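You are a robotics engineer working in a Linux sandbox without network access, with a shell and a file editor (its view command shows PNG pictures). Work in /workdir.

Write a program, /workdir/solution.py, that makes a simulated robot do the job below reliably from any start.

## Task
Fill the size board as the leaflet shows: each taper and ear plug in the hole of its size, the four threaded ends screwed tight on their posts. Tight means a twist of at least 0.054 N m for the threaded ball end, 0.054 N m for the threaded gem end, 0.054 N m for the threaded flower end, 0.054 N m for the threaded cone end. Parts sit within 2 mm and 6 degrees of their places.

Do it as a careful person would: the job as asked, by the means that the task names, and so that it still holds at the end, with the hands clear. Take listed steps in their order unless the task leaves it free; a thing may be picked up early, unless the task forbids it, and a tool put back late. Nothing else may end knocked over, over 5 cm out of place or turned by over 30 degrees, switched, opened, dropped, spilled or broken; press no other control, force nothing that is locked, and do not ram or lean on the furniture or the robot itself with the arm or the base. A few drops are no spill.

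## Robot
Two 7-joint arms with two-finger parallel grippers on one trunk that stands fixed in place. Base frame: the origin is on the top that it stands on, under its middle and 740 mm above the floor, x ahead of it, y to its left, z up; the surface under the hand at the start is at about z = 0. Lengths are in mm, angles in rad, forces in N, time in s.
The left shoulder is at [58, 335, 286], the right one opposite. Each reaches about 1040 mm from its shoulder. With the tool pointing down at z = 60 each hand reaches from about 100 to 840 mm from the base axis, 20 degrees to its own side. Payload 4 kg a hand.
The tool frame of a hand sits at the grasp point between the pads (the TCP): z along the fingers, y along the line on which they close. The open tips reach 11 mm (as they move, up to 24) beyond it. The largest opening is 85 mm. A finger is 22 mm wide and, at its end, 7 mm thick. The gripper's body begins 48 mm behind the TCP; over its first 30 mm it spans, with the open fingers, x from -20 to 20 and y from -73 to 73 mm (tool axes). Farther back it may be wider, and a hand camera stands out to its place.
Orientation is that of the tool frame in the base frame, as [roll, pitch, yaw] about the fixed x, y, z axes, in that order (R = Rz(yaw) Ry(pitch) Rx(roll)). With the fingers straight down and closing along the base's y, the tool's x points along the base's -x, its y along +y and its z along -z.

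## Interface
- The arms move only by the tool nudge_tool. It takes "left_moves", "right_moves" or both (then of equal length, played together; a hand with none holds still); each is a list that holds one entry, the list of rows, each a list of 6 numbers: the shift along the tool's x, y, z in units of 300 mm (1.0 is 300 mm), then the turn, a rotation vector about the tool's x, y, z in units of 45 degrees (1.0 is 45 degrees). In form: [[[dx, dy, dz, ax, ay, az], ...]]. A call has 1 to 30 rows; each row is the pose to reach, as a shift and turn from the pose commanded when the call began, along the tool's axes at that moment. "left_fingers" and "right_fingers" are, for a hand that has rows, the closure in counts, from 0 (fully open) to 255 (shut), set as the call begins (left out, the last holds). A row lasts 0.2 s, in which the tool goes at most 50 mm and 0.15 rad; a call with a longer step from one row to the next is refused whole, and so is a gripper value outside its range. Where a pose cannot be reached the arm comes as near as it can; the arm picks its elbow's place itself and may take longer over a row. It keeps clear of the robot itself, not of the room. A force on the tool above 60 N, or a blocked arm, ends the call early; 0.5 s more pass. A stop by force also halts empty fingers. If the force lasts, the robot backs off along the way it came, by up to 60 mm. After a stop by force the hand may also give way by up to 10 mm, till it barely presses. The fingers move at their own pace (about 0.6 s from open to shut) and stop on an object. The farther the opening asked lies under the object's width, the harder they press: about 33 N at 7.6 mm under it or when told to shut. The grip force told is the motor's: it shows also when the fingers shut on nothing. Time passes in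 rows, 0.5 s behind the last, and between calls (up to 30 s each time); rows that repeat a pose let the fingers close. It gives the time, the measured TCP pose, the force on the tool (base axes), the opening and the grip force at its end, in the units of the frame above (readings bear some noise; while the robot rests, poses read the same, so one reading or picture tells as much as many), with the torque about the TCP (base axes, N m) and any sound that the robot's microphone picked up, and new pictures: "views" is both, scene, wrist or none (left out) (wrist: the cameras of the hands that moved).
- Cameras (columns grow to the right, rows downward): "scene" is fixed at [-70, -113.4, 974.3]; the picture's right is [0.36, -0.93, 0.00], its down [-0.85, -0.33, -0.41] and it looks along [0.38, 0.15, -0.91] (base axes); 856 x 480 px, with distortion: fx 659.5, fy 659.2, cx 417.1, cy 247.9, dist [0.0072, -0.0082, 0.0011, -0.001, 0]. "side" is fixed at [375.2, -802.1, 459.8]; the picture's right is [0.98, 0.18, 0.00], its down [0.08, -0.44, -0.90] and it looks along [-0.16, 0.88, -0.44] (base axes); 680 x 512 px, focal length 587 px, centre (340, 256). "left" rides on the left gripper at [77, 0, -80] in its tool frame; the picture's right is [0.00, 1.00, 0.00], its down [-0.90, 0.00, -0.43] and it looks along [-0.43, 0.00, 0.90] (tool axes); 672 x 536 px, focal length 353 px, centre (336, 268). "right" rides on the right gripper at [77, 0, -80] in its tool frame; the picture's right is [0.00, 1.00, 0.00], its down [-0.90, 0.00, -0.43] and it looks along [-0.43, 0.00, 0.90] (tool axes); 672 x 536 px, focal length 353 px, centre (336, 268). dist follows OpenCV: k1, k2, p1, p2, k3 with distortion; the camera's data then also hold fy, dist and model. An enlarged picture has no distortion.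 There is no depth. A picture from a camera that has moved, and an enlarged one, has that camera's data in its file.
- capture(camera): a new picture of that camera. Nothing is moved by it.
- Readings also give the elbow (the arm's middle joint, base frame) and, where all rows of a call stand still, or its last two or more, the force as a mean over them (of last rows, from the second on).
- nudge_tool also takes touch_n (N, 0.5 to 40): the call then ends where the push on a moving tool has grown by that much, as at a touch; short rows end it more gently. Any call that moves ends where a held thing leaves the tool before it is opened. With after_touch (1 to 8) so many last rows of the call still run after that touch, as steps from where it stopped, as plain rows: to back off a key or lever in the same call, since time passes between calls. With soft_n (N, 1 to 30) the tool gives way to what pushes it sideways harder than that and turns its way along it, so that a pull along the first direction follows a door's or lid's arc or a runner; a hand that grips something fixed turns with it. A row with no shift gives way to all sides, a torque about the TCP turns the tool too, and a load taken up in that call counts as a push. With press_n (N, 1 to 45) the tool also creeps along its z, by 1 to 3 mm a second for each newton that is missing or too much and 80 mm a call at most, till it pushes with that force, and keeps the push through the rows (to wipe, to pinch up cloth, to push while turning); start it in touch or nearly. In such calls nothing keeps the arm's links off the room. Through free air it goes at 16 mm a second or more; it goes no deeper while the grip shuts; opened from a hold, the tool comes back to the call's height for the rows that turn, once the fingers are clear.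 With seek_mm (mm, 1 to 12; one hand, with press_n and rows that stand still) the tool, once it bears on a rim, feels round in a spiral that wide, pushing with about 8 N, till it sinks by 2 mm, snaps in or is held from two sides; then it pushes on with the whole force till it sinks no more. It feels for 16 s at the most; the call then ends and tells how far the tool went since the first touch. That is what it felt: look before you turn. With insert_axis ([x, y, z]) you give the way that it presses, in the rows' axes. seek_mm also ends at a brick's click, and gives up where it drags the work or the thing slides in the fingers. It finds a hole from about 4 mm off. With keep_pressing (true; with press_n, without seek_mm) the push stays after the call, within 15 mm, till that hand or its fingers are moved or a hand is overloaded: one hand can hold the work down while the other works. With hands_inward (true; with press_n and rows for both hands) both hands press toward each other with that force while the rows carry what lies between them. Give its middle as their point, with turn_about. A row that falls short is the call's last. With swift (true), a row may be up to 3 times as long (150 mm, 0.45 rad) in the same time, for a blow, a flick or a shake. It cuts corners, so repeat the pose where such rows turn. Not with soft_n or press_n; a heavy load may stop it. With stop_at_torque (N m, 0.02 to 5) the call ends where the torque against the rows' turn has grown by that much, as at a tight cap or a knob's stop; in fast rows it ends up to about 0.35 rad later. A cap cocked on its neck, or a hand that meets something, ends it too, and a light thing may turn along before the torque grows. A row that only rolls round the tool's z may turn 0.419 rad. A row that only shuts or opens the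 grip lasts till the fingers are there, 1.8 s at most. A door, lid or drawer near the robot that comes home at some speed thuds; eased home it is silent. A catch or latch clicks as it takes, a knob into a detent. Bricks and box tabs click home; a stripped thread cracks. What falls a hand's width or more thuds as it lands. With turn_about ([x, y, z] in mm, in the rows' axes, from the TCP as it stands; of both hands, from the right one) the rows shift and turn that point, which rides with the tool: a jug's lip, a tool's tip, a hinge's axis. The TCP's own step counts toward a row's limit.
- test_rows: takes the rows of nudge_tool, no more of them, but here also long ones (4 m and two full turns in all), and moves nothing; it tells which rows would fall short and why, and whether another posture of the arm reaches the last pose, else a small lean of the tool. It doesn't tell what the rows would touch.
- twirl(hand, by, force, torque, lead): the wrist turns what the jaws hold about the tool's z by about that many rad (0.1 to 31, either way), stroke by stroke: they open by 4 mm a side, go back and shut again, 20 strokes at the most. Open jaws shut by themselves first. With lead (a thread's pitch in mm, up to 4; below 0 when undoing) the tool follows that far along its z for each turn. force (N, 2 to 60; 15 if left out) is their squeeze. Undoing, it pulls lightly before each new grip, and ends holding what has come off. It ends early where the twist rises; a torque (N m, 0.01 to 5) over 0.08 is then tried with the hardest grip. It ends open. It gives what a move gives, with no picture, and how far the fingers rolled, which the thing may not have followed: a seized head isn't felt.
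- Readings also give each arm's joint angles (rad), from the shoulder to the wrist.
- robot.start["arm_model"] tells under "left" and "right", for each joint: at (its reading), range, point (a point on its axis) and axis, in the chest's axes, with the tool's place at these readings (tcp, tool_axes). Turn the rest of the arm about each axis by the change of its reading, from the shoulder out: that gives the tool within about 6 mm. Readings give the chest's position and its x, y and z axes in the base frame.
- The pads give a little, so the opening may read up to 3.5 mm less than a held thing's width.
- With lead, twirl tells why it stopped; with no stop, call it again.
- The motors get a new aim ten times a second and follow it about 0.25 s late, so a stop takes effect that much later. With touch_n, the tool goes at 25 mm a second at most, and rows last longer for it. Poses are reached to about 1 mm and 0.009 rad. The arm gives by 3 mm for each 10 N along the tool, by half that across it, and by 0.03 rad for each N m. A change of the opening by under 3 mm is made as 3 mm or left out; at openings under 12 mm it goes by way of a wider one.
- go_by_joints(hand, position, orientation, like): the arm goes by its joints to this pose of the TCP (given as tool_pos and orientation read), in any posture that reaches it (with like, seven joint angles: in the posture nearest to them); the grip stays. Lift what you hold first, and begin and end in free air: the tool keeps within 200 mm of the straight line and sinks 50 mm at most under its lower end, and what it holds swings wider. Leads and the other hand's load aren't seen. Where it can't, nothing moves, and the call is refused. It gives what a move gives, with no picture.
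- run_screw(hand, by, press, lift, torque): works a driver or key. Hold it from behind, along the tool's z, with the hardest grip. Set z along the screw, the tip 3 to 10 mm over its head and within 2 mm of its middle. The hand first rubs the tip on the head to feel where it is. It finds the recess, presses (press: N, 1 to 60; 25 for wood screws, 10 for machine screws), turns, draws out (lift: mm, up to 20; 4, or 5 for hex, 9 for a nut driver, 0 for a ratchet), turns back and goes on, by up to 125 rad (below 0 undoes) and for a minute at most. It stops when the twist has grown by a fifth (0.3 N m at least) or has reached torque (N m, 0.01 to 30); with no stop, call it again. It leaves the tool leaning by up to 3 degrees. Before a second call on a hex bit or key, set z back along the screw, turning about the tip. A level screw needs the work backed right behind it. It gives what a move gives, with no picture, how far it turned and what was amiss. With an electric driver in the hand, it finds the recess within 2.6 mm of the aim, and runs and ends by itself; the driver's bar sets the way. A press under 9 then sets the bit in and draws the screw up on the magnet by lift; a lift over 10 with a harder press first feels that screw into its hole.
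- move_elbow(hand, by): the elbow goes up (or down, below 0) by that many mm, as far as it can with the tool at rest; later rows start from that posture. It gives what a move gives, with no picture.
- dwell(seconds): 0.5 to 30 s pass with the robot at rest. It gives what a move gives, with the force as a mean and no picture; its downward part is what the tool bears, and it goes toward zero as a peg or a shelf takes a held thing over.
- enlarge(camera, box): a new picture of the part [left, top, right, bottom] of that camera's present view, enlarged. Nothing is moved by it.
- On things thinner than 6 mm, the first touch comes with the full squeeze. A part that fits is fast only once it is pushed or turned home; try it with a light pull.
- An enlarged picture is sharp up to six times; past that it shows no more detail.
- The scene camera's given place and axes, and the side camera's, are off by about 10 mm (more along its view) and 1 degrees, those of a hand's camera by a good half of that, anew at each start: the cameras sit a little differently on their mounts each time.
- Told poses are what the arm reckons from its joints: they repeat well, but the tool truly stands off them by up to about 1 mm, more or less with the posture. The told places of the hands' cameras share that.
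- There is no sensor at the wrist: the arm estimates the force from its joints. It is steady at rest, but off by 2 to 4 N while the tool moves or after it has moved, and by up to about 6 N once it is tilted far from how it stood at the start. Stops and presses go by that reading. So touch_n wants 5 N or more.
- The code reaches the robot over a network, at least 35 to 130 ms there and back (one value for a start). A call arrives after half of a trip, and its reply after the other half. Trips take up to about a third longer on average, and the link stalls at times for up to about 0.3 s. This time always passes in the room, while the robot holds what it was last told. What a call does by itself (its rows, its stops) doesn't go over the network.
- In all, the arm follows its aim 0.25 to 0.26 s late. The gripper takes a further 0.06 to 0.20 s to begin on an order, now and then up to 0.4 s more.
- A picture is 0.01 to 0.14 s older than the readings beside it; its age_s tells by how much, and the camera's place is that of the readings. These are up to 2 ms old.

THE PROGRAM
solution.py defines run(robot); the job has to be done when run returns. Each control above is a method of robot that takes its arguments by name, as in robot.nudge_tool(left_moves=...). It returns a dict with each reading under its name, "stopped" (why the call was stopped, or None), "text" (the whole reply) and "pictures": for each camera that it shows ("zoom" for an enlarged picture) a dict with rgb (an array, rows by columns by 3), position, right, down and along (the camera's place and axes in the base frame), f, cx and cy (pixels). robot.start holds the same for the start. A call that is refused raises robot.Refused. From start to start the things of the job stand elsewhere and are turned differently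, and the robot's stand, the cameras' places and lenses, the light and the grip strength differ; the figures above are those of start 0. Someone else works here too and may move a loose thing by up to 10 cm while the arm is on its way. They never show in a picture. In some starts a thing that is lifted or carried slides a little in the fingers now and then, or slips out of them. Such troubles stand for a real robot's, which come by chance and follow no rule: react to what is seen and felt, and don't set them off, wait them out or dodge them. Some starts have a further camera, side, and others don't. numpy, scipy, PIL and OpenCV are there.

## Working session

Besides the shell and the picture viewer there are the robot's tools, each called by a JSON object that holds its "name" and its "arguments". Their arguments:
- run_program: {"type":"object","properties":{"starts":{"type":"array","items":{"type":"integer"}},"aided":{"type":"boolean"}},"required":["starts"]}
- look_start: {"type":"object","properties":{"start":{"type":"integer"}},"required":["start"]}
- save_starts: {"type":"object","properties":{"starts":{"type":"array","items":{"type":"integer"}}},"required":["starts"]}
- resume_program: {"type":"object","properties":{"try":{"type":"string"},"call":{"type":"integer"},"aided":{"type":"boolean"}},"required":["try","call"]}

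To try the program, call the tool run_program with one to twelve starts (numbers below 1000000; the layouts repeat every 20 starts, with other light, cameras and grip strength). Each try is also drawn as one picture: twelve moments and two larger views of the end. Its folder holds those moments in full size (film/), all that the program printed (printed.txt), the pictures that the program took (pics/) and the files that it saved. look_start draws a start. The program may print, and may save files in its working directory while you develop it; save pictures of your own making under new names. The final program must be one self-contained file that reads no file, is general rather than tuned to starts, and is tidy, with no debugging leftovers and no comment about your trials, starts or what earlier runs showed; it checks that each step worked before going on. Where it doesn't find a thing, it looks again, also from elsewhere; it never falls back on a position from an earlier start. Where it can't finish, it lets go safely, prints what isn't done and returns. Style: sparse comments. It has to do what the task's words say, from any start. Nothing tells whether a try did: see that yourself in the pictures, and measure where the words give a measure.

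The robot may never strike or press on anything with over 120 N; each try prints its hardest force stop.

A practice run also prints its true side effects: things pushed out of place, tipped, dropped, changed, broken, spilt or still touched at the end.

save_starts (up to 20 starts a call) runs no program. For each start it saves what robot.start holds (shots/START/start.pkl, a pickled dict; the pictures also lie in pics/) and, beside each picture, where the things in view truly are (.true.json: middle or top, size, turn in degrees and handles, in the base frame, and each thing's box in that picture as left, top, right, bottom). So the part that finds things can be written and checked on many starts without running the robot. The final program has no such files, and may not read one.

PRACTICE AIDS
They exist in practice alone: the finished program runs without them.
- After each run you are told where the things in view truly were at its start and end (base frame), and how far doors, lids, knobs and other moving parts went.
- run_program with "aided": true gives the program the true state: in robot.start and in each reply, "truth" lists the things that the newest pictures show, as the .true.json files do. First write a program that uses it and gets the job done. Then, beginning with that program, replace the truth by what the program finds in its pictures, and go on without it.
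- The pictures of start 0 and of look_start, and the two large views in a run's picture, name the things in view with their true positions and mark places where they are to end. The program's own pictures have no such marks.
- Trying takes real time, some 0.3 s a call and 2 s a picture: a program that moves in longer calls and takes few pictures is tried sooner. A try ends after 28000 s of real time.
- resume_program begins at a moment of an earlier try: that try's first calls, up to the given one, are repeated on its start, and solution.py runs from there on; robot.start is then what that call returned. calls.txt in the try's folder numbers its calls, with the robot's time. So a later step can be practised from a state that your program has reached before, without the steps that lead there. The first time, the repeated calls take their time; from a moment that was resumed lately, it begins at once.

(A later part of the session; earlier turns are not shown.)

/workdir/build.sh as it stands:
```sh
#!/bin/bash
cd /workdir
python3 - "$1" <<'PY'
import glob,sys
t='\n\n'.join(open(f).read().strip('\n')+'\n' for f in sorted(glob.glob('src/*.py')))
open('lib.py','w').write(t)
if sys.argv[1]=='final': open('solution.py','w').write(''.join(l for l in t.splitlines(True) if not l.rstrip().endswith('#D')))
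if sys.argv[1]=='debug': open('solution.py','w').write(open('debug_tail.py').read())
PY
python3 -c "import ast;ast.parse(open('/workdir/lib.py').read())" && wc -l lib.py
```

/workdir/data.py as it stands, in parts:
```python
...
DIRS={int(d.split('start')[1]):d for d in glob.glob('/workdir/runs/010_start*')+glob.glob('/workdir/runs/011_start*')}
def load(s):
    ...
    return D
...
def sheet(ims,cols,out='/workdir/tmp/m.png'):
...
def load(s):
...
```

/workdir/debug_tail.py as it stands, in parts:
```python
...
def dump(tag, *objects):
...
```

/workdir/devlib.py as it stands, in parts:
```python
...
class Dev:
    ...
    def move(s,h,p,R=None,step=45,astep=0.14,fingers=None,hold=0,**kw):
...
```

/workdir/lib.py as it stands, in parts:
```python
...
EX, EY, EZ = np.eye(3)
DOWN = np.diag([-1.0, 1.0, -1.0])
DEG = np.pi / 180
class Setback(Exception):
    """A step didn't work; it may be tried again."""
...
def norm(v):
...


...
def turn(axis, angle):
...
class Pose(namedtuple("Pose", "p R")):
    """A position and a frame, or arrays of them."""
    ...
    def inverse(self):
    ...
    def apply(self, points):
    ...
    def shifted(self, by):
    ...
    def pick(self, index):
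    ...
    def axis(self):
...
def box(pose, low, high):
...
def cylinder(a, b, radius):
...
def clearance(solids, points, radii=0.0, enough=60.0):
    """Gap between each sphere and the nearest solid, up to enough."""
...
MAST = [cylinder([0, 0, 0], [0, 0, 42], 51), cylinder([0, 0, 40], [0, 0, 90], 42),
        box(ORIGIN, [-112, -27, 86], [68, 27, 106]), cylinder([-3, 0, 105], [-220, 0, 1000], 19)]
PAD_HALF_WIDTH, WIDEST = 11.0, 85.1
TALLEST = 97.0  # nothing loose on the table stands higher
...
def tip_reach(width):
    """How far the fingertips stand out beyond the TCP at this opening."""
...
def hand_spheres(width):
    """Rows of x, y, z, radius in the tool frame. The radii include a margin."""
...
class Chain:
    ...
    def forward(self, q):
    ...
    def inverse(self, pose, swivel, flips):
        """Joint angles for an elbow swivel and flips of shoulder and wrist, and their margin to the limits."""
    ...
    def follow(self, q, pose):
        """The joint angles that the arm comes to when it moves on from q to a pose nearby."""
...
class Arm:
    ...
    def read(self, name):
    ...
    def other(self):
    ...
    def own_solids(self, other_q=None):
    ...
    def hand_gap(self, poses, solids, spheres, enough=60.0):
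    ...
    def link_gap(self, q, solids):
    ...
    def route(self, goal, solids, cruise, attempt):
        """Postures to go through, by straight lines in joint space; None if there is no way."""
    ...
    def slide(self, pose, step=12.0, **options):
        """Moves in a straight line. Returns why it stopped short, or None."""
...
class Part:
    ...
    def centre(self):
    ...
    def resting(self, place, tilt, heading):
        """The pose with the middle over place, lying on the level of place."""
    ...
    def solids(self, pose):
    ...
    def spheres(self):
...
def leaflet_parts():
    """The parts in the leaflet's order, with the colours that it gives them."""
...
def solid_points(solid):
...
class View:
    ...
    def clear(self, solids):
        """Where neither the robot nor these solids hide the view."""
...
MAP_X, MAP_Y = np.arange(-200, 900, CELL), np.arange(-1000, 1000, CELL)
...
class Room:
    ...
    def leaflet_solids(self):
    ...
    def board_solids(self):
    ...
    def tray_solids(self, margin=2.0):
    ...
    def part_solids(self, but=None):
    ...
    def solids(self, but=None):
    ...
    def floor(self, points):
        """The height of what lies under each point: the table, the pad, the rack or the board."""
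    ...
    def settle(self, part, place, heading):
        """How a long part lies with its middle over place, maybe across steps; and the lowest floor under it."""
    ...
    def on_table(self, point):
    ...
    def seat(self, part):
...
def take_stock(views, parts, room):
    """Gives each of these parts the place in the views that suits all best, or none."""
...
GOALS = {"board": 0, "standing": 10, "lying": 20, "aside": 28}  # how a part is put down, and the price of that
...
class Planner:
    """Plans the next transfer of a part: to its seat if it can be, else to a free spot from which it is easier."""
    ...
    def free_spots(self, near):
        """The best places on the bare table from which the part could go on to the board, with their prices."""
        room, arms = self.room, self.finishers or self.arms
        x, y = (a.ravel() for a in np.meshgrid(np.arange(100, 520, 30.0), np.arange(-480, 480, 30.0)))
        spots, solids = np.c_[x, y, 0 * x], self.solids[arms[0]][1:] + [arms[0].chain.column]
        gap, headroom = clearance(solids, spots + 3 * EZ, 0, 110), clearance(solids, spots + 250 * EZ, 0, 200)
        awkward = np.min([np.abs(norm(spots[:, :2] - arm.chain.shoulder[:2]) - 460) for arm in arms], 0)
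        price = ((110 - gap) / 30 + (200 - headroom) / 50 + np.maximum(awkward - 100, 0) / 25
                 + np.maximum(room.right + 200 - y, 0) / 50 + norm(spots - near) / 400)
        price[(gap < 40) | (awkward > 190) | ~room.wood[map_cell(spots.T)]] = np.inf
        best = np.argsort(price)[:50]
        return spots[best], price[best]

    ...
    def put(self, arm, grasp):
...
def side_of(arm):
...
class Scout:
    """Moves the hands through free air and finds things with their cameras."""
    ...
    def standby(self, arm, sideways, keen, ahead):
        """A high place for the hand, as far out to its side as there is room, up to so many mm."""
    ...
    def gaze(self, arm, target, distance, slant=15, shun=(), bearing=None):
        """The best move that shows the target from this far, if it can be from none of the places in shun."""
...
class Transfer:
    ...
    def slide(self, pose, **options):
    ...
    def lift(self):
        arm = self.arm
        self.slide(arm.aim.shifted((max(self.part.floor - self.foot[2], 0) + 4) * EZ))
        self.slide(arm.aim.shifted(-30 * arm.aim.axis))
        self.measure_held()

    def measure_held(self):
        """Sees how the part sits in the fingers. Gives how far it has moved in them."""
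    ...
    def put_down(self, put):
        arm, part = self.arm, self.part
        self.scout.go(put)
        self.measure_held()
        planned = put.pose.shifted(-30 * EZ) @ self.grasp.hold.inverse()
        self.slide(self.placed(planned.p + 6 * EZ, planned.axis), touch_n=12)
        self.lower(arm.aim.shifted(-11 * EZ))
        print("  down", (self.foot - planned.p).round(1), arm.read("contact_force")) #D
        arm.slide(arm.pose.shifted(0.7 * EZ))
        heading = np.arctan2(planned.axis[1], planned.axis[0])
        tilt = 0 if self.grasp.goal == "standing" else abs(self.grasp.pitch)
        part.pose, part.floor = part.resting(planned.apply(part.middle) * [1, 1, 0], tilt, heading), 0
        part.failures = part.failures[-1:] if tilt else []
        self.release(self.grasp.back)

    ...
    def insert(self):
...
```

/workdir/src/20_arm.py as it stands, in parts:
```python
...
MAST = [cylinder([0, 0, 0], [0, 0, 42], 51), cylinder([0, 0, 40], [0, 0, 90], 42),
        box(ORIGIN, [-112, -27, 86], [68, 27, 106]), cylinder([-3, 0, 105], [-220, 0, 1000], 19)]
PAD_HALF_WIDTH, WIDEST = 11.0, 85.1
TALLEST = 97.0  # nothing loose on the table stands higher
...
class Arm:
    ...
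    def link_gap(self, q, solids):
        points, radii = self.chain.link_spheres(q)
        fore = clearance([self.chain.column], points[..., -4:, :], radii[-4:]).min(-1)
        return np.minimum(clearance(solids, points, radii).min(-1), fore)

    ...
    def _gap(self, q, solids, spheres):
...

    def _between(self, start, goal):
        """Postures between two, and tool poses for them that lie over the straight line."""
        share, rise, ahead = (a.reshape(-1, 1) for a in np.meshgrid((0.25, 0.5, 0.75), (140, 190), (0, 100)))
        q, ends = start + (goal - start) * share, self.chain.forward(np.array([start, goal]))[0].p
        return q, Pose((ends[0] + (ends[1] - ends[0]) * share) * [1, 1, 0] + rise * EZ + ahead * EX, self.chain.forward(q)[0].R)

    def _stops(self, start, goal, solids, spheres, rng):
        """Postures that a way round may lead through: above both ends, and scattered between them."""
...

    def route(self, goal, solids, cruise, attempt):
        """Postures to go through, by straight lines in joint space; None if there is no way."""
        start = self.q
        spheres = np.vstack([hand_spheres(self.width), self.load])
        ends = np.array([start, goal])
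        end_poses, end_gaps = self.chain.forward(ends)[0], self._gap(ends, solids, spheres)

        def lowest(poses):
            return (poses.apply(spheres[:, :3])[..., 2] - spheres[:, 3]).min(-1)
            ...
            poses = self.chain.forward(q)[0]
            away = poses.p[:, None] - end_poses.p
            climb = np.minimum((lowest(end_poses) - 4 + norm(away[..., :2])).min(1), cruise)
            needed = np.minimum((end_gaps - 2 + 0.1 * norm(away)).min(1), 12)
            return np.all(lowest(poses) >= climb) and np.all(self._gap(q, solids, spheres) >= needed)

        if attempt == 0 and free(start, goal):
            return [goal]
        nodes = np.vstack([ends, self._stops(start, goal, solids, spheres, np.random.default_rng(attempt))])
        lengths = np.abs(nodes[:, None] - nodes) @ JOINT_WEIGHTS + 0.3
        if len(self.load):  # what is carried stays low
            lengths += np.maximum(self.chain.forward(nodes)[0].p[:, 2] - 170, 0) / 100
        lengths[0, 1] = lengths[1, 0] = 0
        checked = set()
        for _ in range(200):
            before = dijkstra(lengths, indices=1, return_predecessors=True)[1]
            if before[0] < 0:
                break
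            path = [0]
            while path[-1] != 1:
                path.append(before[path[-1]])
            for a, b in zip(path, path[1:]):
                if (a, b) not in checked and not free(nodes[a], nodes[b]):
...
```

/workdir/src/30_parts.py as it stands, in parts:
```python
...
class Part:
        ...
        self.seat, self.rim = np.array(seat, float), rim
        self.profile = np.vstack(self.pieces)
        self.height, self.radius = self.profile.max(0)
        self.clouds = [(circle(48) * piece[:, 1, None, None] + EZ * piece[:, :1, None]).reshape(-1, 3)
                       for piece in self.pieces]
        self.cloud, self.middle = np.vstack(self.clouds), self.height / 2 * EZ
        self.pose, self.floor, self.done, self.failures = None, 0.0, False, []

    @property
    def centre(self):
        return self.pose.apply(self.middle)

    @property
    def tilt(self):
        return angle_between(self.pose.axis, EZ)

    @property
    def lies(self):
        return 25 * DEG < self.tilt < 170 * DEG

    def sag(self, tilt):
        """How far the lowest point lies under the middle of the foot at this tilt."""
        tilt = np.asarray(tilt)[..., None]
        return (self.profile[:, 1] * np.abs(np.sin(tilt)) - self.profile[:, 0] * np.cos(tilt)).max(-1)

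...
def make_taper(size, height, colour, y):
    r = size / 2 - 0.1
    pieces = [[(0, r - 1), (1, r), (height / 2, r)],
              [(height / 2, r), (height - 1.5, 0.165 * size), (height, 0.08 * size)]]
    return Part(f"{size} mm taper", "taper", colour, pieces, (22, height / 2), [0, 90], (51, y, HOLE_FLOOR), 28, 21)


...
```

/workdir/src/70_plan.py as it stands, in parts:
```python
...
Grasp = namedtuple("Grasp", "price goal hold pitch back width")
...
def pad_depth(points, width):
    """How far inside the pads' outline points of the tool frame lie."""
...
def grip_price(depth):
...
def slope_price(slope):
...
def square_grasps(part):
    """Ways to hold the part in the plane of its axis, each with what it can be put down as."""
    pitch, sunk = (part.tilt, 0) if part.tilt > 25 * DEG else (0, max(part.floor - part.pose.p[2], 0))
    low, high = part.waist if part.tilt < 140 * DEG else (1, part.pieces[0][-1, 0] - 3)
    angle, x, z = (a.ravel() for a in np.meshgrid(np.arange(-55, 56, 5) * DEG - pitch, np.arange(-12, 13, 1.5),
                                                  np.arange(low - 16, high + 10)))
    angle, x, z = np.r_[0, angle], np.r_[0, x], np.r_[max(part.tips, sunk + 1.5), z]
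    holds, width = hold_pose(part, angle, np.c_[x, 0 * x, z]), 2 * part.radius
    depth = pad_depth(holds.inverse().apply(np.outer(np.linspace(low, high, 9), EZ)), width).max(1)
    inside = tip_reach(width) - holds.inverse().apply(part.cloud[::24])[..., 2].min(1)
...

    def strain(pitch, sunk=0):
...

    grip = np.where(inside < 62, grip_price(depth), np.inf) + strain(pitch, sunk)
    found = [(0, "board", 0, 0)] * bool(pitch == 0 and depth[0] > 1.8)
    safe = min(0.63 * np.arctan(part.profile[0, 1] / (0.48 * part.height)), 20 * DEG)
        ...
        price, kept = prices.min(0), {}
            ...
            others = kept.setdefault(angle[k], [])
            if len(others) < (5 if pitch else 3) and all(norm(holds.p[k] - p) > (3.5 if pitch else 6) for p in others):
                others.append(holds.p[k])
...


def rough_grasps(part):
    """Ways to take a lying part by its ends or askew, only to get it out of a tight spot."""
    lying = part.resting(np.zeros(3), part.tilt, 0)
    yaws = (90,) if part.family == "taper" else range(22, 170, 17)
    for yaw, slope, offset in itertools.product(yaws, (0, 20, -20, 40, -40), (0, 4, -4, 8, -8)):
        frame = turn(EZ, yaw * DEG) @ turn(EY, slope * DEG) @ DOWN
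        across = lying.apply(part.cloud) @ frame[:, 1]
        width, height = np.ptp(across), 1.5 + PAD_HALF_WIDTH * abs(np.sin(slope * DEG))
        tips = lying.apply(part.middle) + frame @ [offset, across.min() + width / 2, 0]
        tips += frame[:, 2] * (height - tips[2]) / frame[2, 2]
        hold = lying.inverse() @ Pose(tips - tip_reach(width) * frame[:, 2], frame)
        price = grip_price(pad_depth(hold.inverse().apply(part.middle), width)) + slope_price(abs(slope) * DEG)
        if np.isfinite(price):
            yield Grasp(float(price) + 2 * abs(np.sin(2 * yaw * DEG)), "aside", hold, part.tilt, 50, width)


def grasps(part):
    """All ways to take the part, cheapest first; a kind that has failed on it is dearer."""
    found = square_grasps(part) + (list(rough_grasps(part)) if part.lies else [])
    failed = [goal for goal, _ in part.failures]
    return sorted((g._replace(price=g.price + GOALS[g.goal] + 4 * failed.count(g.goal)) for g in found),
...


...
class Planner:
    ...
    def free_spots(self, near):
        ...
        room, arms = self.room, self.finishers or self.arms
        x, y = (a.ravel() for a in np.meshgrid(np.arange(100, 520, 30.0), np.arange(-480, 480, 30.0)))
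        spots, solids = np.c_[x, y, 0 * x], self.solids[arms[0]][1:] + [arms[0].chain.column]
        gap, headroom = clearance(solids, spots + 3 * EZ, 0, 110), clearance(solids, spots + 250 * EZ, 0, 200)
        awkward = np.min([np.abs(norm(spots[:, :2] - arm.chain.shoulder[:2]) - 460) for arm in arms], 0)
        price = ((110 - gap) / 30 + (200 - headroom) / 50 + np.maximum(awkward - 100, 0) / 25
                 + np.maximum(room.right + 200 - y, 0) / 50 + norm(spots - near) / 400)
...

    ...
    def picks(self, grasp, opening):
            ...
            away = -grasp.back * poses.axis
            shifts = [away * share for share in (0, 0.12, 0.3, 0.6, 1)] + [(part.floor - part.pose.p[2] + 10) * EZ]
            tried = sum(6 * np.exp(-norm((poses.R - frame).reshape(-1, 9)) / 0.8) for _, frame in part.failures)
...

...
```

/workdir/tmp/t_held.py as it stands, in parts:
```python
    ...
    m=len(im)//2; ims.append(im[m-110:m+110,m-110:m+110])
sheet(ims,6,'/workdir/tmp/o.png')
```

```bash
cd /workdir; python3 - <<'E'
def sub(f,a,b,n=1):
    t=open(f).read(); assert t.count(a)>=1,(f,a); open(f,'w').write(t.replace(a,b) if n==0 else t.replace(a,b,n))
f='src/90_job.py'
sub(f,'''        part.failures = part.failures[-1:] if tilt else []
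''','')
sub(f,'''        self.slide(arm.aim.shifted(-30 * arm.aim.axis))
        self.measure_held()
''','''        self.slide(arm.aim.shifted(-30 * arm.aim.axis))
        self.measure_held()
        self.part.failures.clear()
''')
sub('src/70_plan.py',"np.maximum(room.right + 200 - y, 0) / 50 + norm(spots - near) / 400)","np.maximum(room.right + 200 - y, 0) / 50 + np.abs(norm(spots - near) - 100) / 300)")
E
./build.sh debug
cat > tmp/sim.py <<'E'
import sys,os; sys.path.insert(0,'/workdir')
os.environ['OMP_NUM_THREADS']='1'; os.environ['OPENBLAS_NUM_THREADS']='1'
from data import *
import lib
class Fake:
    class Refused(Exception): pass
def setq(sc,arm,q):
    r=sc.rig.reading; t=arm.chain.forward(q)[0]; h=arm.hand
    r[h+'_joint angles']=q; r[h+'_tool_pos']=t.p; r[h+'_orientation']=Rotation.from_matrix(t.R).as_euler('xyz')
def scene(s):
    f=f'/workdir/tmp/room_{s}.pkl'
    if not os.path.exists(f):
        D=load(s); room=D['room']; take_stock(D['survey'],room.parts,room); room.ground=0
        room.right=MAP_Y[room.table.any(1)][0]
        pickle.dump((room,[(p.pose,p.floor) for p in room.parts]),open(f,'wb'))
    room,poses=pickle.load(open(f,'rb')); room.parts=leaflet_parts()
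    for p,(a,b) in zip(room.parts,poses): p.pose,p.floor=a,b
    rb=Fake(); rb.start=pickle.load(open(f'/workdir/shots/{s}/start.pkl','rb')); sc=Scout(rb); sc.room=room
    for arm in sc.arms: arm.home=sc.standby(arm,500,0.3,310)
    for arm in sc.arms: setq(sc,arm,arm.home.q)
    return sc
def travel(sc,move):
    arm=move.arm; setq(sc,arm.other,arm.other.home.q); solids=sc.room.solids()+arm.own_solids()
    for a in range(4):
        st=arm.route(move.q,solids,TALLEST if a<2 else 0,a)
        if st:
            z=max(arm.chain.forward(np.linspace(u,v,8))[0].p[:,2].max() for u,v in zip([arm.q]+st,st)); setq(sc,arm,move.q); return a,z
    raise Setback('no way')
def solve(sc,part):
    room=sc.room; out=[]
    for k in range(8):
        try:
            t=time.time()
            moves=[sc.gaze(a,part.centre,220,38) for a in sc.arms]; m=min(moves,key=lambda m:m.cost-side_of(m.arm)*part.centre[1]/100)
            if np.isfinite(m.cost): setq(sc,m.arm,m.q)
            plan=Planner(room,sc.arms,part).plan(); arm,g=plan.pick.arm,plan.grasp
            tag=f'{arm.hand[0]}:{g.goal}({plan.cost-GOALS[g.goal]:.0f})'
            part.failures.append((g.goal,plan.pick.pose.R))
            sc.rig.reading[arm.hand+'_gripper_width']=plan.opening
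            out.append(tag); a1,_=travel(sc,plan.pick)
            goal=plan.pick.pose.shifted(g.back*plan.pick.pose.axis); held=goal.inverse()@part.pose
            up=goal.shifted((max(part.floor-part.pose.p[2],0)+4)*EZ-30*goal.axis); setq(sc,arm,arm.chain.follow(arm.q,up)[0])
            sp=part.spheres(); arm.load=np.c_[held.apply(sp[:,:3]),sp[:,3]+2]; old=part.pose; part.pose=None
            sc.rig.reading[arm.hand+'_gripper_width']=g.width
            try: a2,z=travel(sc,plan.put)
            except Setback: part.pose=old; raise Setback('no way loaded')
            finally: arm.load=arm.load[:0]
            out[-1]+=('' if a1+a2==0 else f'[try{a1}{a2}]')+(f'[z{z:.0f}]' if z>260 else '')+(f'[{time.time()-t:.0f}s]' if time.time()-t>15 else '')
            part.failures.clear()
            if g.goal=='board': part.done=True; part.pose=room.seat(part); return out,True
            pl=plan.put.pose.shifted(-30*EZ)@g.hold.inverse()
            tilt=0 if g.goal=='standing' else abs(g.pitch)
            if g.goal=='aside': tilt=part.rests[1:][np.abs(part.rests[1:]-tilt).argmin()]
            part.pose,part.floor=part.resting(pl.apply(part.middle)*[1,1,0],tilt,np.arctan2(pl.axis[1],pl.axis[0])),0
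        except Setback as e:
            out.append('!'+str(e)[:14])
            if 'no grasp' in str(e): break
    return out,False
def scatter(sc,part,rng):
    room=sc.room; solids=room.solids(part)[1:]+MAST+[a.chain.column for a in sc.arms]
    while 1:
        c=np.r_[room.board.p[:2]+rng.normal(0,1,2)*[110,170],0]; h=rng.uniform(0,6.28); tilt=rng.choice(part.rests,p=None if part.family!='taper' else [.1,.9])
        roll=rng.uniform(0,200) if rng.random()<.6 and .3<tilt<2 else 0; best=None
        for d in np.arange(0,roll+.1,.5):
            pl=c+d*turn(EZ,h)[:,1]; fl=float(room.floor(pl)); pl[2]=fl
            pose=part.resting(pl,tilt,h)
            if part.family=='taper' and tilt: pose,fl=room.settle(part,pl,h)
            if best and fl>best[1]: break
            if clearance(solids,pose.apply(part.cloud[::3]),0,5).min()<-.3 or not room.on_table(pl): break
            best=(pose,fl)
        if best: part.pose,part.floor=best; return
if __name__=='__main__':
  mode=sys.argv[1]
  if mode=='start':
    for s in map(int,sys.argv[2:]):
        sc=scene(s)
        for part in sc.room.parts:
            if part.pose is None: print(s,part.name,'none'); continue
            c,t=part.centre.round(),round(part.tilt/DEG); out,ok=solve(sc,part)
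            if not ok or len(out)>2+(t>100) or '[' in ''.join(out) or '!' in ''.join(out): print(s,part.name,c,t,' '.join(out),ok,flush=True)
  else:
    n=bad=0
    for seed in range(int(sys.argv[2]),int(sys.argv[3])):
        rng=np.random.default_rng(seed); s=rng.choice(sorted(DIRS)); sc=scene(s); k=rng.integers(14); part=sc.room.parts[k]
        for p in sc.room.parts[:k]: p.done=True; p.pose=sc.room.seat(p)
        scatter(sc,part,rng); c,t=part.centre.round(),round(part.tilt/DEG); b=sc.room.board.inverse().apply(c).round(); hd=round(np.degrees(np.arctan2(*part.pose.axis[1::-1])))
        out,ok=solve(sc,part); n+=1; bad+=not ok
        if not ok or len(out)>4 or 'try' in ''.join(out) or '[z' in ''.join(out) or '!' in ''.join(out): print(seed,'L',s,part.name,c,'b',b[:2],t,hd,' '.join(out),ok,flush=True)
    print('n',n,'bad',bad)
E
(time python3 tmp/sim.py start 0 1 2 3 4 > tmp/s1.txt 2>&1 &  python3 tmp/sim.py start 5 6 7 8 13 14 > tmp/s2.txt 2>&1; wait); cat tmp/s1.txt tmp/s2.txt
```

```text
1908 lib.py
0 threaded cone end [368.  24.   6.] 114 l:aside(5) l:lying(4) r:standing(9) r:board(2) True
1 12 mm ear plug [ 197. -275.    6.] 86 l:lying(7)[try01] l:standing(5) r:board(4) True
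1 threaded ball end [ 395. -305.    7.] 88 l:standing(7)[try01] r:board(3) True
2 threaded ball end [ 146. -346.    7.] 88 l:standing(5)[try02] r:board(3) True
3 threaded cone end [ 191. -383.    6.] 114 l:lying(6) l:standing(7) !no way l:standing(12) !no way l:lying(4) r:standing(8) l:board(3) True
6 16 mm ear plug [  30. -412.   10.] 0 r:standing(6)[try01] l:board(4) True
14 14 mm ear plug [ 198. -237.    9.] 89 l:lying(5) l:standing(5) r:board(5)[z352] True
14 threaded gem end [ 202. -188.    8.] 86 l:lying(8) r:standing(8) l:board(3) True
real	3m4.287s
user	2m59.110s
sys	0m1.179s
```

```bash
cd /workdir; (timeout 560 python3 tmp/sim.py rand 0 70 > tmp/s1.txt 2>&1 &  timeout 560 python3 tmp/sim.py rand 100 170 > tmp/s2.txt 2>&1; wait); cat tmp/s1.txt tmp/s2.txt | cut -c1-220
```

```text
2 L 13 18 mm taper [237.  92.  23.] b [-68.  23.] 90 67 !no grasp gets  False
5 L 7 threaded gem end [110.  28.   8.] b [-145.  -42.] 180 103 l:lying(10)[try01] r:standing(6)[try02] r:board(2) True
8 L 7 20 mm taper [ 132. -156.   10.] b [-123. -226.] 90 -76 l:aside(10) r:standing(8) r:board(2)[try20] True
11 L 1 14 mm taper [454. 128.  15.] b [150. 207.] 112 10 !no grasp gets  False
12 L 6 18 mm taper [403.   4.   9.] b [ 98. 134.] 90 65 l:standing(6)[try01] l:board(2) True
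13 L 13 threaded flower end [-33. 232.   7.] b [-338.  163.] 0 0 r:board(4)[try21] True
14 L 1 threaded gem end [ 200. -345.    8.] b [-106. -265.] 86 -51 r:aside(10)[try02] l:standing(5) r:board(3) True
26 L 13 14 mm ear plug [-27. 266.  10.] b [-332.  197.] 180 -104 l:lying(8) !no way l:lying(13) !no way l:lying(17)[try02] l:standing(5) l:board(2) True
29 L 14 12 mm taper [275. -61.  26.] b [-30. -31.] 90 95 r:aside(5) r:standing(7) !no way r:standing(12) !no way r:lying(5) l:standing(6) r:board(4) True
30 L 1 18 mm taper [ 386. -245.   12.] b [  81. -165.] 84 -147 l:standing(8)[try01] r:board(3) True
32 L 13 16 mm taper [388.  65.  23.] b [83. -5.] 62 116 !no grasp gets  False
36 L 4 16 mm taper [118. 187.   8.] b [-187.  267.] 90 101 r:lying(5) r:standing(7) !no way l:standing(11) !no way r:lying(6) r:standing(5) l:board(2) True
39 L 14 16 mm ear plug [338.   1.  38.] b [33. 31.] 180 110 l:lying(10)[try02] l:standing(6)[try22] r:board(5) True
41 L 7 threaded cone end [294.  74.  35.] b [39.  4.] 89 -62 l:aside(11)[try02] l:standing(7)[try10] r:board(2) True
44 L 7 14 mm taper [ 213. -103.   16.] b [ -42. -173.] 90 -116 !no grasp gets  False
45 L 14 18 mm ear plug [ 303. -132.   30.] b [  -2. -102.] 180 -99 r:lying(8) !no way loaded r:lying(13) r:standing(6) !no way l:standing(10)[try22] r:board(4) True
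46 L 5 threaded flower end [189. 110.   7.] b [-116.   40.] 162 117 r:aside(4) r:lying(8) !no way loaded r:aside(3) l:lying(9) l:standing(5)[try11] l:board(2) True
59 L 8 18 mm ear plug [481. 396.  10.] b [175. 327.] 86 136 l:standing(4)[try01] l:board(2) True
67 L 8 12 mm ear plug [307.  51.  30.] b [  2. -19.] 180 107 l:lying(8)[try02] l:standing(5) l:board(3) True
68 L 5 14 mm ear plug [399. 191.  10.] b [ 94. 121.] 180 -135 !no grasp gets  False
69 L 0 18 mm ear plug [293. 472.  10.] b [ 40. 452.] 180 -96 l:lying(8)[try02] r:standing(7) r:board(3) True
n 70 bad 5
104 L 7 threaded gem end [317. -36.  37.] b [  62. -106.] 125 45 r:aside(5) r:lying(4) r:standing(6)[try01] r:board(2) True
105 L 3 18 mm ear plug [449. 131.  10.] b [145. 161.] 86 -178 r:standing(6)[try02] r:board(3) True
107 L 1 20 mm ear plug [180. -96.  11.] b [-125.  -16.] 86 -96 l:standing(6) r:board(5)[try01] True
108 L 0 threaded gem end [261. 362.   8.] b [  7. 342.] 180 126 l:lying(10) r:standing(8) !no way l:standing(12) !no way loaded r:lying(7) r:standing(6) r:board(2) True
113 L 3 12 mm taper [363. -40.  34.] b [ 58. -10.] 90 -140 !no grasp gets  False
116 L 2 16 mm taper [ 208. -320.   17.] b [ -97. -289.] 90 -179 !no grasp gets  False
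125 L 4 threaded gem end [   7. -113.    9.] b [-298.  -33.] 125 65 l:lying(6) l:standing(6) !no way l:standing(10) !no way l:lying(5) r:standing(7) l:board(3) True
127 L 5 12 mm taper [201. 301.   6.] b [-104.  231.] 90 -33 !no grasp gets  False
128 L 7 20 mm ear plug [ -27. -220.   11.] b [-282. -290.] 86 145 r:standing(7) !no way loaded r:standing(11) !no way loaded r:standing(19) !no way loaded l:lying(9)[try20] l:standing(5) r:board(3) True
132 L 13 14 mm taper [375. -95.  16.] b [  70. -165.] 90 -11 r:aside(7) l:standing(6)[try01] l:board(2) True
136 L 14 14 mm taper [-6. 78.  7.] b [-311.  108.] 90 134 l:standing(9) !no way loaded l:standing(13) !no way loaded r:lying(11)[z367] l:standing(6) r:board(4) True
138 L 7 18 mm ear plug [ 185. -162.   19.] b [ -70. -232.] 180 -22 r:lying(7) r:standing(6)[try01] r:board(2) True
141 L 4 threaded ball end [324. 100.   7.] b [ 19. 180.] 88 -168 r:standing(7)[try02] l:board(2) True
145 L 5 18 mm ear plug [ 326. -288.   10.] b [  22. -358.] 180 75 r:lying(6) r:standing(5)[try01] r:board(2) True
152 L 7 18 mm taper [250. -63.   9.] b [  -5. -133.] 90 -166 !no grasp gets  False
153 L 7 threaded cone end [304. 181.  34.] b [ 49. 111.] 114 -52 r:lying(7) r:standing(8) !no way r:standing(13) !no way r:lying(5) r:standing(8) !no way r:standing(13) !no way r:lying(5) r:standing(8) !no way False
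156 L 14 14 mm taper [ 313. -209.   16.] b [   8. -179.] 90 26 r:standing(7) r:board(2)[try20] True
159 L 13 threaded gem end [174. 201.   8.] b [-131.  132.] 180 104 l:lying(8) l:standing(6) !no way r:standing(11) !no way loaded l:lying(7) l:standing(6) !no way l:standing(11) !no way l:lying(4) l:standing(6) !no way F
162 L 5 14 mm taper [409. 297.   7.] b [104. 227.] 90 -140 !no grasp gets  False
165 L 6 14 mm ear plug [ 372. -118.   38.] b [67. 12.] 180 -21 !no grasp gets  False
167 L 8 14 mm taper [258. 206.  12.] b [-48. 136.] 108 56 !no grasp gets  False
168 L 4 18 mm taper [ 382. -134.   37.] b [ 77. -54.] 90 -70 !no grasp gets  False
n 70 bad 10
```

```bash
cd /workdir; cat > tmp/sim_dbg.py <<'E'
from sim import *
import sim
def travel(sc,move):
    arm=move.arm; setq(sc,arm.other,arm.other.home.q); solids=sc.room.solids()+arm.own_solids()
    st=arm.route(move.q,solids,TALLEST,0)
    if not st:
        sp=np.vstack([hand_spheres(arm.width),arm.load])
        for nm,q in (('start',arm.q),('goal',move.q)):
            t=arm.chain.forward(q)[0]
            sh=np.array([[0,0,0],[0,0,30],[0,0,70],[0,0,130]]); mv,mg=arm.chain.follow(np.tile(q,(4,1)),Pose(t.p+sh,t.R))
            P=arm.chain.forward(mv)[0]
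            print('  ',arm.hand,nm,t.p.round(),t.axis.round(2),'q',q.round(2),'margin',mg.round(2),'hand',arm.hand_gap(P,solids,sp,30).round(),'link',arm.link_gap(mv,solids).round(),'low',(P.apply(sp[:,:3])[...,2]-sp[:,3]).min(-1).round())
        raise SystemExit
    setq(sc,arm,move.q); return 0,0
sim.travel=travel
for seed in map(int,sys.argv[1:]):
    rng=np.random.default_rng(seed); s=rng.choice(sorted(DIRS)); sc=scene(s); k=rng.integers(14); part=sc.room.parts[k]
    for p in sc.room.parts[:k]: p.done=True; p.pose=sc.room.seat(p)
    scatter(sc,part,rng); print(seed,part.name)
    try: solve(sc,part)
    except SystemExit: pass
E
cd tmp; python3 sim_dbg.py 153 159 36 29 128 45 105 141 59 12 30 156 | cut -c1-250
```

```text
153 threaded cone end
   right start [104. 120.  58.] [-0.5   0.   -0.87] q [ 1.15  0.8   0.    1.69 -0.59  0.96  2.41] margin [0.65 0.68 0.74 0.8 ] hand [21. 30. 30. 30.] link [60. 60. 60. 60.] low [ 32.  62. 102. 162.]
   right goal [ 50. 120.  51.] [ 0.77 -0.   -0.64] q [2.42 1.06 0.58 1.63 0.33 0.98 0.9 ] margin [0.64 0.63 0.62 0.61] hand [ 5. 20. 28. 30.] link [43. 33. 21.  4.] low [ 27.  57.  97. 157.]
159 threaded gem end
   left start [ 112. -120.   55.] [-0.81  0.   -0.59] q [ 0.98  1.05  0.    1.49 -0.76  1.34  2.64] margin [0.41 0.45 0.5  0.52] hand [21. 30. 30. 30.] link [60. 60. 60. 60.] low [ 32.  62. 102. 162.]
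   left goal [  58. -120.   55.] [ 0.64 -0.   -0.77] q [ 2.64  1.25  1.22  1.72 -0.53  0.94  1.73] margin [0.41 0.4  0.38 0.36] hand [10. 29. 30. 30.] link [52. 44. 34. 18.] low [ 29.  59.  99. 159.]
36 16 mm taper
   right start [ 78. 120.  56.] [ 0. -0. -1.] q [ 1.53  0.67 -0.    1.83  0.    0.65 -1.53] margin [0.7  0.73 0.77 0.85] hand [20. 30. 30. 30.] link [60. 60. 60. 60.] low [ 32.  62. 102. 162.]
   right goal [ 33. 120.  73.] [ 0.57 -0.   -0.82] q [ 2.56  1.02  0.99  1.71 -0.26  0.9  -1.64] margin [0.49 0.48 0.46 0.43] hand [20. 27. 29. 30.] link [ 28.  19.   7. -11.] low [ 47.  77. 117. 177.]
29 12 mm taper
   right start [ 98. 146.  49.] [-0. -0. -1.] q [-1.47 -0.75 -2.77  1.72 -0.37  0.74  0.45] margin [0.28 0.3  0.33 0.37] hand [13. 30. 30. 30.] link [43. 50. 60. 60.] low [ 24.  54.  94. 154.]
   right goal [ 40. 150.  57.] [ 0.82 -0.   -0.57] q [-0.79 -1.14 -2.59  1.44  0.4   1.12 -2.24] margin [0.47 0.48 0.49 0.51] hand [27. 30. 30. 30.] link [51. 47. 40. 23.] low [ 34.  64. 104. 164.]
128 20 mm ear plug
   right start [ -56. -200.   56.] [ 0.47 -0.33 -0.82] q [2.42 0.68 0.   2.19 0.09 0.88 0.04] margin [0.34 0.35 0.38 0.44] hand [25. 30. 30. 30.] link [56. 60. 60. 60.] low [ 25.  55.  95. 155.]
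   right goal [ 400. -202.   64.] [-0.   -0.61 -0.79] q [ 0.97  0.82  0.34  1.8   0.29  1.   -2.47] margin [0.59 0.61 0.64 0.69] hand [23. 30. 30. 30.] link [60. 60. 60. 60.] low [ 23.  53.  93. 153.]
45 18 mm ear plug
   right start [ 275. -109.   75.] [ 0.5  -0.41 -0.77] q [-1.53 -0.71 -2.74  2.17  0.63  0.7   0.62] margin [0.31 0.3  0.3  0.28] hand [19. 30. 30. 30.] link [60. 60. 60. 60.] low [ 39.  69. 109. 169.]
   right goal [120. 120.  55.] [ 0.81 -0.   -0.59] q [-0.7  -1.19 -2.26  1.68  0.13  0.81 -1.96] margin [0.79 0.82 0.84 0.87] hand [19. 23. 30. 30.] link [45. 36. 24.  5.] low [ 26.  56.  96. 156.]
105 18 mm ear plug
   right start [418. 130.  56.] [ 0.57  0.02 -0.82] q [ 1.19  0.83  0.    1.71  1.1   0.63 -2.07] margin [0.82 0.83 0.85 0.91] hand [23. 30. 30. 30.] link [60. 60. 60. 60.] low [ 25.  55.  95. 155.]
   right goal [141. 120.  61.] [-0.61  0.   -0.79] q [ 1.03  0.89 -0.    1.57 -0.61  1.14 -0.63] margin [0.9  0.85 0.77 0.65] hand [24. 30. 30. 30.] link [60. 60. 60. 60.] low [ 24.  54.  94. 154.]
141 threaded ball end
   right start [302.  95.  58.] [ 0.49  0.11 -0.87] q [ 1.34  0.69  0.    2.01  1.2   0.5  -2.22] margin [0.52 0.54 0.57 0.64] hand [11. 30. 30. 30.] link [60. 60. 60. 60.] low [ 27.  57.  97. 157.]
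   right goal [400. 227.  58.] [ 0.    0.62 -0.79] q [ 0.82  0.86 -0.    1.67 -1.38  0.44 -1.15] margin [0.86 0.87 0.89 0.94] hand [25. 30. 30. 30.] link [60. 60. 60. 60.] low [ 25.  55.  95. 155.]
59 18 mm ear plug
   left start [458. 418.  56.] [ 0.41 -0.4  -0.82] q [-0.38  0.7   0.39  2.22 -1.43  0.86 -0.38] margin [0.31 0.32 0.35 0.42] hand [25. 30. 30. 30.] link [56. 56. 56. 56.] low [ 25.  55.  95. 155.]
   left goal [400. 439.  61.] [-0.    0.61 -0.79] q [ 0.74  0.8   0.73  2.21  0.38  0.42 -2.09] margin [0.32 0.33 0.36 0.42] hand [24. 30. 30. 30.] link [60. 60. 60. 60.] low [ 24.  54.  94. 154.]
12 18 mm taper
   left start [411.  20.  54.] [-0.28 -0.58 -0.77] q [ 0.27  0.83 -0.03  1.83 -0.95  0.87  2.5 ] margin [0.55 0.62 0.7  0.77] hand [10. 30. 30. 30.] link [42. 42. 42. 42.] low [ 24.  54.  94. 154.]
   left goal [430. 256.  69.] [ 0.    0.67 -0.74] q [ 0.65  0.83 -0.    1.8   0.64  1.11  0.46] margin [0.73 0.74 0.76 0.66] hand [24. 30. 30. 30.] link [60. 60. 60. 60.] low [ 24.  54.  94. 154.]
30 18 mm taper
   left start [ 370. -256.   57.] [ 0.48  0.31 -0.82] q [ 1.34  1.28  0.    0.61  0.57  1.5  -2.03] margin [0.54 0.5  0.43 0.3 ] hand [10. 30. 30. 30.] link [35. 18. 10. 10.] low [ 25.  55.  95. 155.]
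   left goal [198. 115.  75.] [-0.57  0.33 -0.75] q [ 0.79  0.78  0.    1.86 -0.18  1.2  -0.13] margin [0.67 0.68 0.67 0.5 ] hand [24. 30. 30. 30.] link [60. 60. 60. 60.] low [ 24.  54.  94. 154.]
156 14 mm taper
   right start [145. 141.  62.] [-0.7   0.4  -0.59] q [ 0.48  1.05 -0.58  1.8  -0.67  0.71  2.34] margin [0.71 0.73 0.73 0.76] hand [ 6.  9. 30. 30.] link [60. 60. 60. 60.] low [ 39.  69. 109. 169.]
   right goal [127. 152. 118.] [ 0. -0. -1.] q [ 1.18  0.66 -0.4   1.63  0.31  0.91  2.23] margin [0.82 0.8  0.78 0.75] hand [26. 30. 30. 30.] link [60. 60. 60. 60.] low [ 93. 123. 163. 223.]
```

```bash
cd /workdir; python3 - <<'E'
def sub(f,a,b,n=1):
    t=open(f).read(); assert t.count(a)>=1,(f,a); open(f,'w').write(t.replace(a,b) if n==0 else t.replace(a,b,n))
f='src/20_arm.py'
sub(f,"cylinder([-3, 0, 105], [-220, 0, 1000], 19)]","cylinder([-3, 0, 105], [-220, 0, 1000], 19)]\nBEHIND_MAST = box(Pose(np.array([-3.0, 0, 105]), turn(EY, -0.24)), [-900, -1, -300], [0, 1, 900])  # no arm reaches round it")
sub(f,"        return np.minimum(clearance(solids, points, radii).min(-1), fore)","        return np.minimum(clearance(solids + [BEHIND_MAST], points, radii).min(-1), fore)")
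t=open(f).read()
a=t.index('    def _between(self'); b=t.index('    def route(self')
t=t[:a]+'''    def _stops(self, start, goal):
        """Postures that a way round may lead through: off both ends, and over the line between them."""
        ends = self.chain.forward(np.array([start, goal]))[0]
        share, rise, ahead = (a.reshape(-1, 1) for a in np.meshgrid((0.25, 0.5, 0.75), (140, 190), (0, 100)))
        q = start + (goal - start) * share
        places = (ends.p[0] + (ends.p[1] - ends.p[0]) * share) * [1, 1, 0] + rise * EZ + ahead * EX
        for end, p, frame in zip((start, goal), *ends):
            shifts = [up * EZ for up in (30, 70, 130, 220)] + [[80, 0, 80], [160, 0, 100], -70 * frame[:, 2]]
            q, places = np.vstack([q, [end] * len(shifts)]), np.vstack([places, p + shifts])
        stops, margin = self.chain.follow(q, Pose(places, self.chain.forward(q)[0].R))
        return np.vstack([stops[margin > 0.03]] + ([self.home.q] if self.home else []))

    def _scattered(self, start, goal, rng):
        stops = start + (goal - start) * rng.uniform(0, 1, (200, 1)) + rng.normal(0, rng.uniform(0.05, 0.5, (200, 1)), (200, 7))
        return stops[(self.chain.margin(stops) > 0.05) & (self.chain.forward(stops)[0].p[:, 2] > 130)]

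'''+t[b:]
open(f,'w').write(t)
sub(f,'''        nodes = np.vstack([ends, self._stops(start, goal, solids, spheres, np.random.default_rng(attempt))])
''','''        stops = self._stops(start, goal)
        if attempt:
            stops = np.vstack([stops, self._scattered(start, goal, np.random.default_rng(attempt))])
        nodes = np.vstack([ends, stops[self._gap(stops, solids, spheres) > 12][:70]])
''')
sub(f,"for _ in range(200):","for _ in range(500):")
sub('src/30_parts.py',"pieces, (22, height / 2), [0, 90]","pieces, (8, height / 2), [0, 90]")
f='src/70_plan.py'
sub(f,'''yaws = (90,) if part.family == "taper" else range''','''yaws = (90,) if part.family == "taper" or not part.lies else range''')
sub(f,"(list(rough_grasps(part)) if part.lies else [])","(list(rough_grasps(part)) if part.tilt > 25 * DEG else [])")
sub(f,"clearance(solids, spots + 250 * EZ, 0, 200)","clearance(solids, spots + 200 * EZ, 0, 240)")
sub(f,"(200 - headroom) / 50","(240 - headroom) / 50")
sub(f,"np.arange(100, 520, 30.0)","np.arange(130, 520, 30.0)")
E
./build.sh debug
cat > tmp/sim_pic.py <<'E'
from sim import *
ims=[]
for seed in map(int,sys.argv[1:]):
    rng=np.random.default_rng(seed); s=rng.choice(sorted(DIRS)); sc=scene(s); k=rng.integers(14); part=sc.room.parts[k]
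    for p in sc.room.parts[:k]: p.done=True; p.pose=sc.room.seat(p)
    scatter(sc,part,rng); c=part.centre; im=np.full((260,260,3),230,np.uint8); room=sc.room
    def poly(P,col): cv2.fillConvexPoly(im,cv2.convexHull(np.rint(130-(P-c)[:,[1,0]]*1.3).astype(np.int32)),col)
    S=room.leaflet_solids()[1:]+room.board_solids()+room.tray_solids(0)+room.part_solids(part)+MAST[:3]+[a.chain.column for a in sc.arms]
    for so in sorted(S,key=lambda so:solid_points(so)[:,2].max()):
        P=solid_points(so); g=int(max(210-4*P[:,2].max(),0)); poly(P,(g,g,g))
    for cl in part.clouds: poly(part.pose.apply(cl),(255,0,0))
    try: pl=Planner(room,sc.arms,part).plan(); txt=pl.grasp.goal
    except Setback: txt='NONE'
    cv2.putText(im,f'{seed} {part.name[:12]} t{part.tilt/DEG:.0f} {txt}',(2,12),0,.42,(0,0,255)); ims.append(cv2.copyMakeBorder(im,1,1,1,1,0))
sheet(ims,5,'/workdir/tmp/o.png')
E
cd tmp; python3 sim_pic.py 2 11 32 44 68 113 116 127 152 162 165 167 168
```

```text
1907 lib.py
```

View /workdir/tmp/o.png

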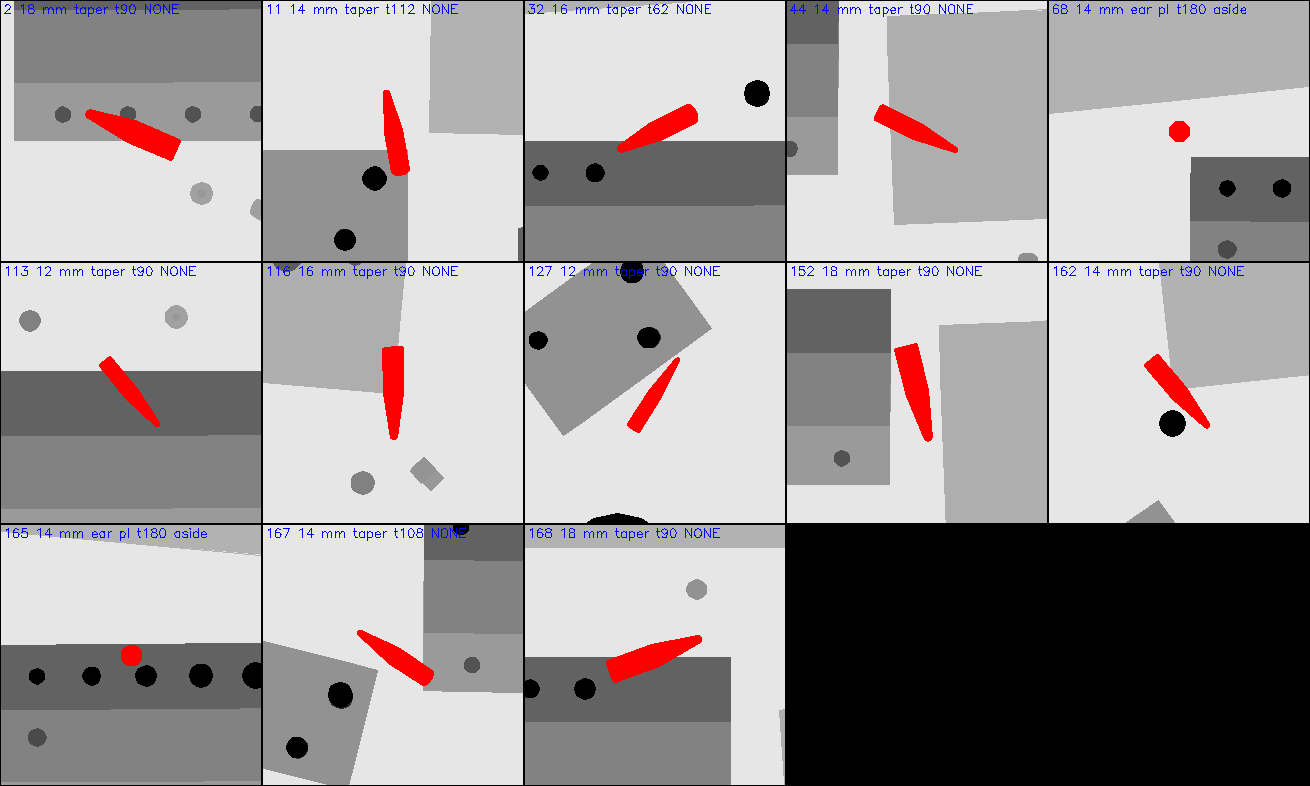

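```bash
cd /workdir; python3 - <<'E'
def sub(f,a,b,n=1):
    t=open(f).read(); assert t.count(a)>=1,(f,a); open(f,'w').write(t.replace(a,b) if n==0 else t.replace(a,b,n))
f='src/70_plan.py'
t=open(f).read()
a=t.index('def rough_grasps'); b=t.index('def grasps(part)')
t=t[:a]+'''def rough_grasps(part):
    """Ways to take a lying part by its ends, askew or wherever there is room, only to get it out of a tight spot."""
    lying, is_long = part.resting(np.zeros(3), part.tilt, 0), part.family == "taper"
    aims = [(yaw, 0.5) for yaw in ([90] if is_long or not part.lies else range(0, 180, 15))]
    aims += [(0, share) for share in np.arange(0.05, 0.9, 0.1) if is_long]
    for (yaw, share), slope, offset in itertools.product(aims, (0, 20, -20, 40, -40), (0, 4, -4, 8, -8)):
        frame, point = turn(EZ, yaw * DEG) @ turn(EY, slope * DEG) @ DOWN, share * part.height * EZ
        across = lying.apply(part.cloud) @ frame[:, 1]
        tips = lying.apply(point) + frame @ [offset, across.min() + np.ptp(across) / 2, 5]
        lowest = 1.5 + PAD_HALF_WIDTH * abs(np.sin(slope * DEG))
        tips += frame[:, 2] * max(lowest - tips[2], 0) / frame[2, 2]
        width = np.ptp(across)
        hold = lying.inverse() @ Pose(tips - tip_reach(width) * frame[:, 2], frame)
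        price = grip_price(pad_depth(hold.inverse().apply(point), width)) + slope_price(abs(slope) * DEG)
        if np.isfinite(price):
            price += 2 * abs(np.sin(2 * yaw * DEG)) + 4 * abs(share - 0.4)
            yield Grasp(float(price), "aside", hold, part.tilt, 50, width)


'''+t[b:]
open(f,'w').write(t)
sub(f,"all(norm(holds.p[k] - p) > (3.5 if pitch else 6) for p in others)","all(norm(holds.p[k] - p) > spacing for p in others)")
sub(f,'''    found = [(0, "board", 0, 0)]''','''    spacing = max(part.height / 9, 3.5) if pitch else 6
    found = [(0, "board", 0, 0)]''')
sub(f,"[(part.floor - part.pose.p[2] + 10) * EZ]","[(part.sunk + 10) * EZ]")
sub(f,"pitch, sunk = (part.tilt, 0) if part.tilt > 25 * DEG else (0, max(part.floor - part.pose.p[2], 0))","pitch, sunk = (part.tilt, 0) if part.tilt > 25 * DEG else (0, part.sunk)")
sub('src/30_parts.py','''    def sag(self''','''    @property
    def sunk(self):
        """How deep it stands in a hole."""
        return max(self.floor - self.pose.p[2], 0)

    def sag(self''')
E
./build.sh debug; cd tmp; python3 sim_pic.py 2 11 32 44 113 116 127 152 162 167 168; python3 - <<'E'
import cv2
im=cv2.imread('/workdir/tmp/o.png'); cv2.imwrite('/workdir/tmp/o.png',cv2.resize(im,None,fx=.7,fy=.7,interpolation=cv2.INTER_AREA))
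E
```

```text
1916 lib.py
```

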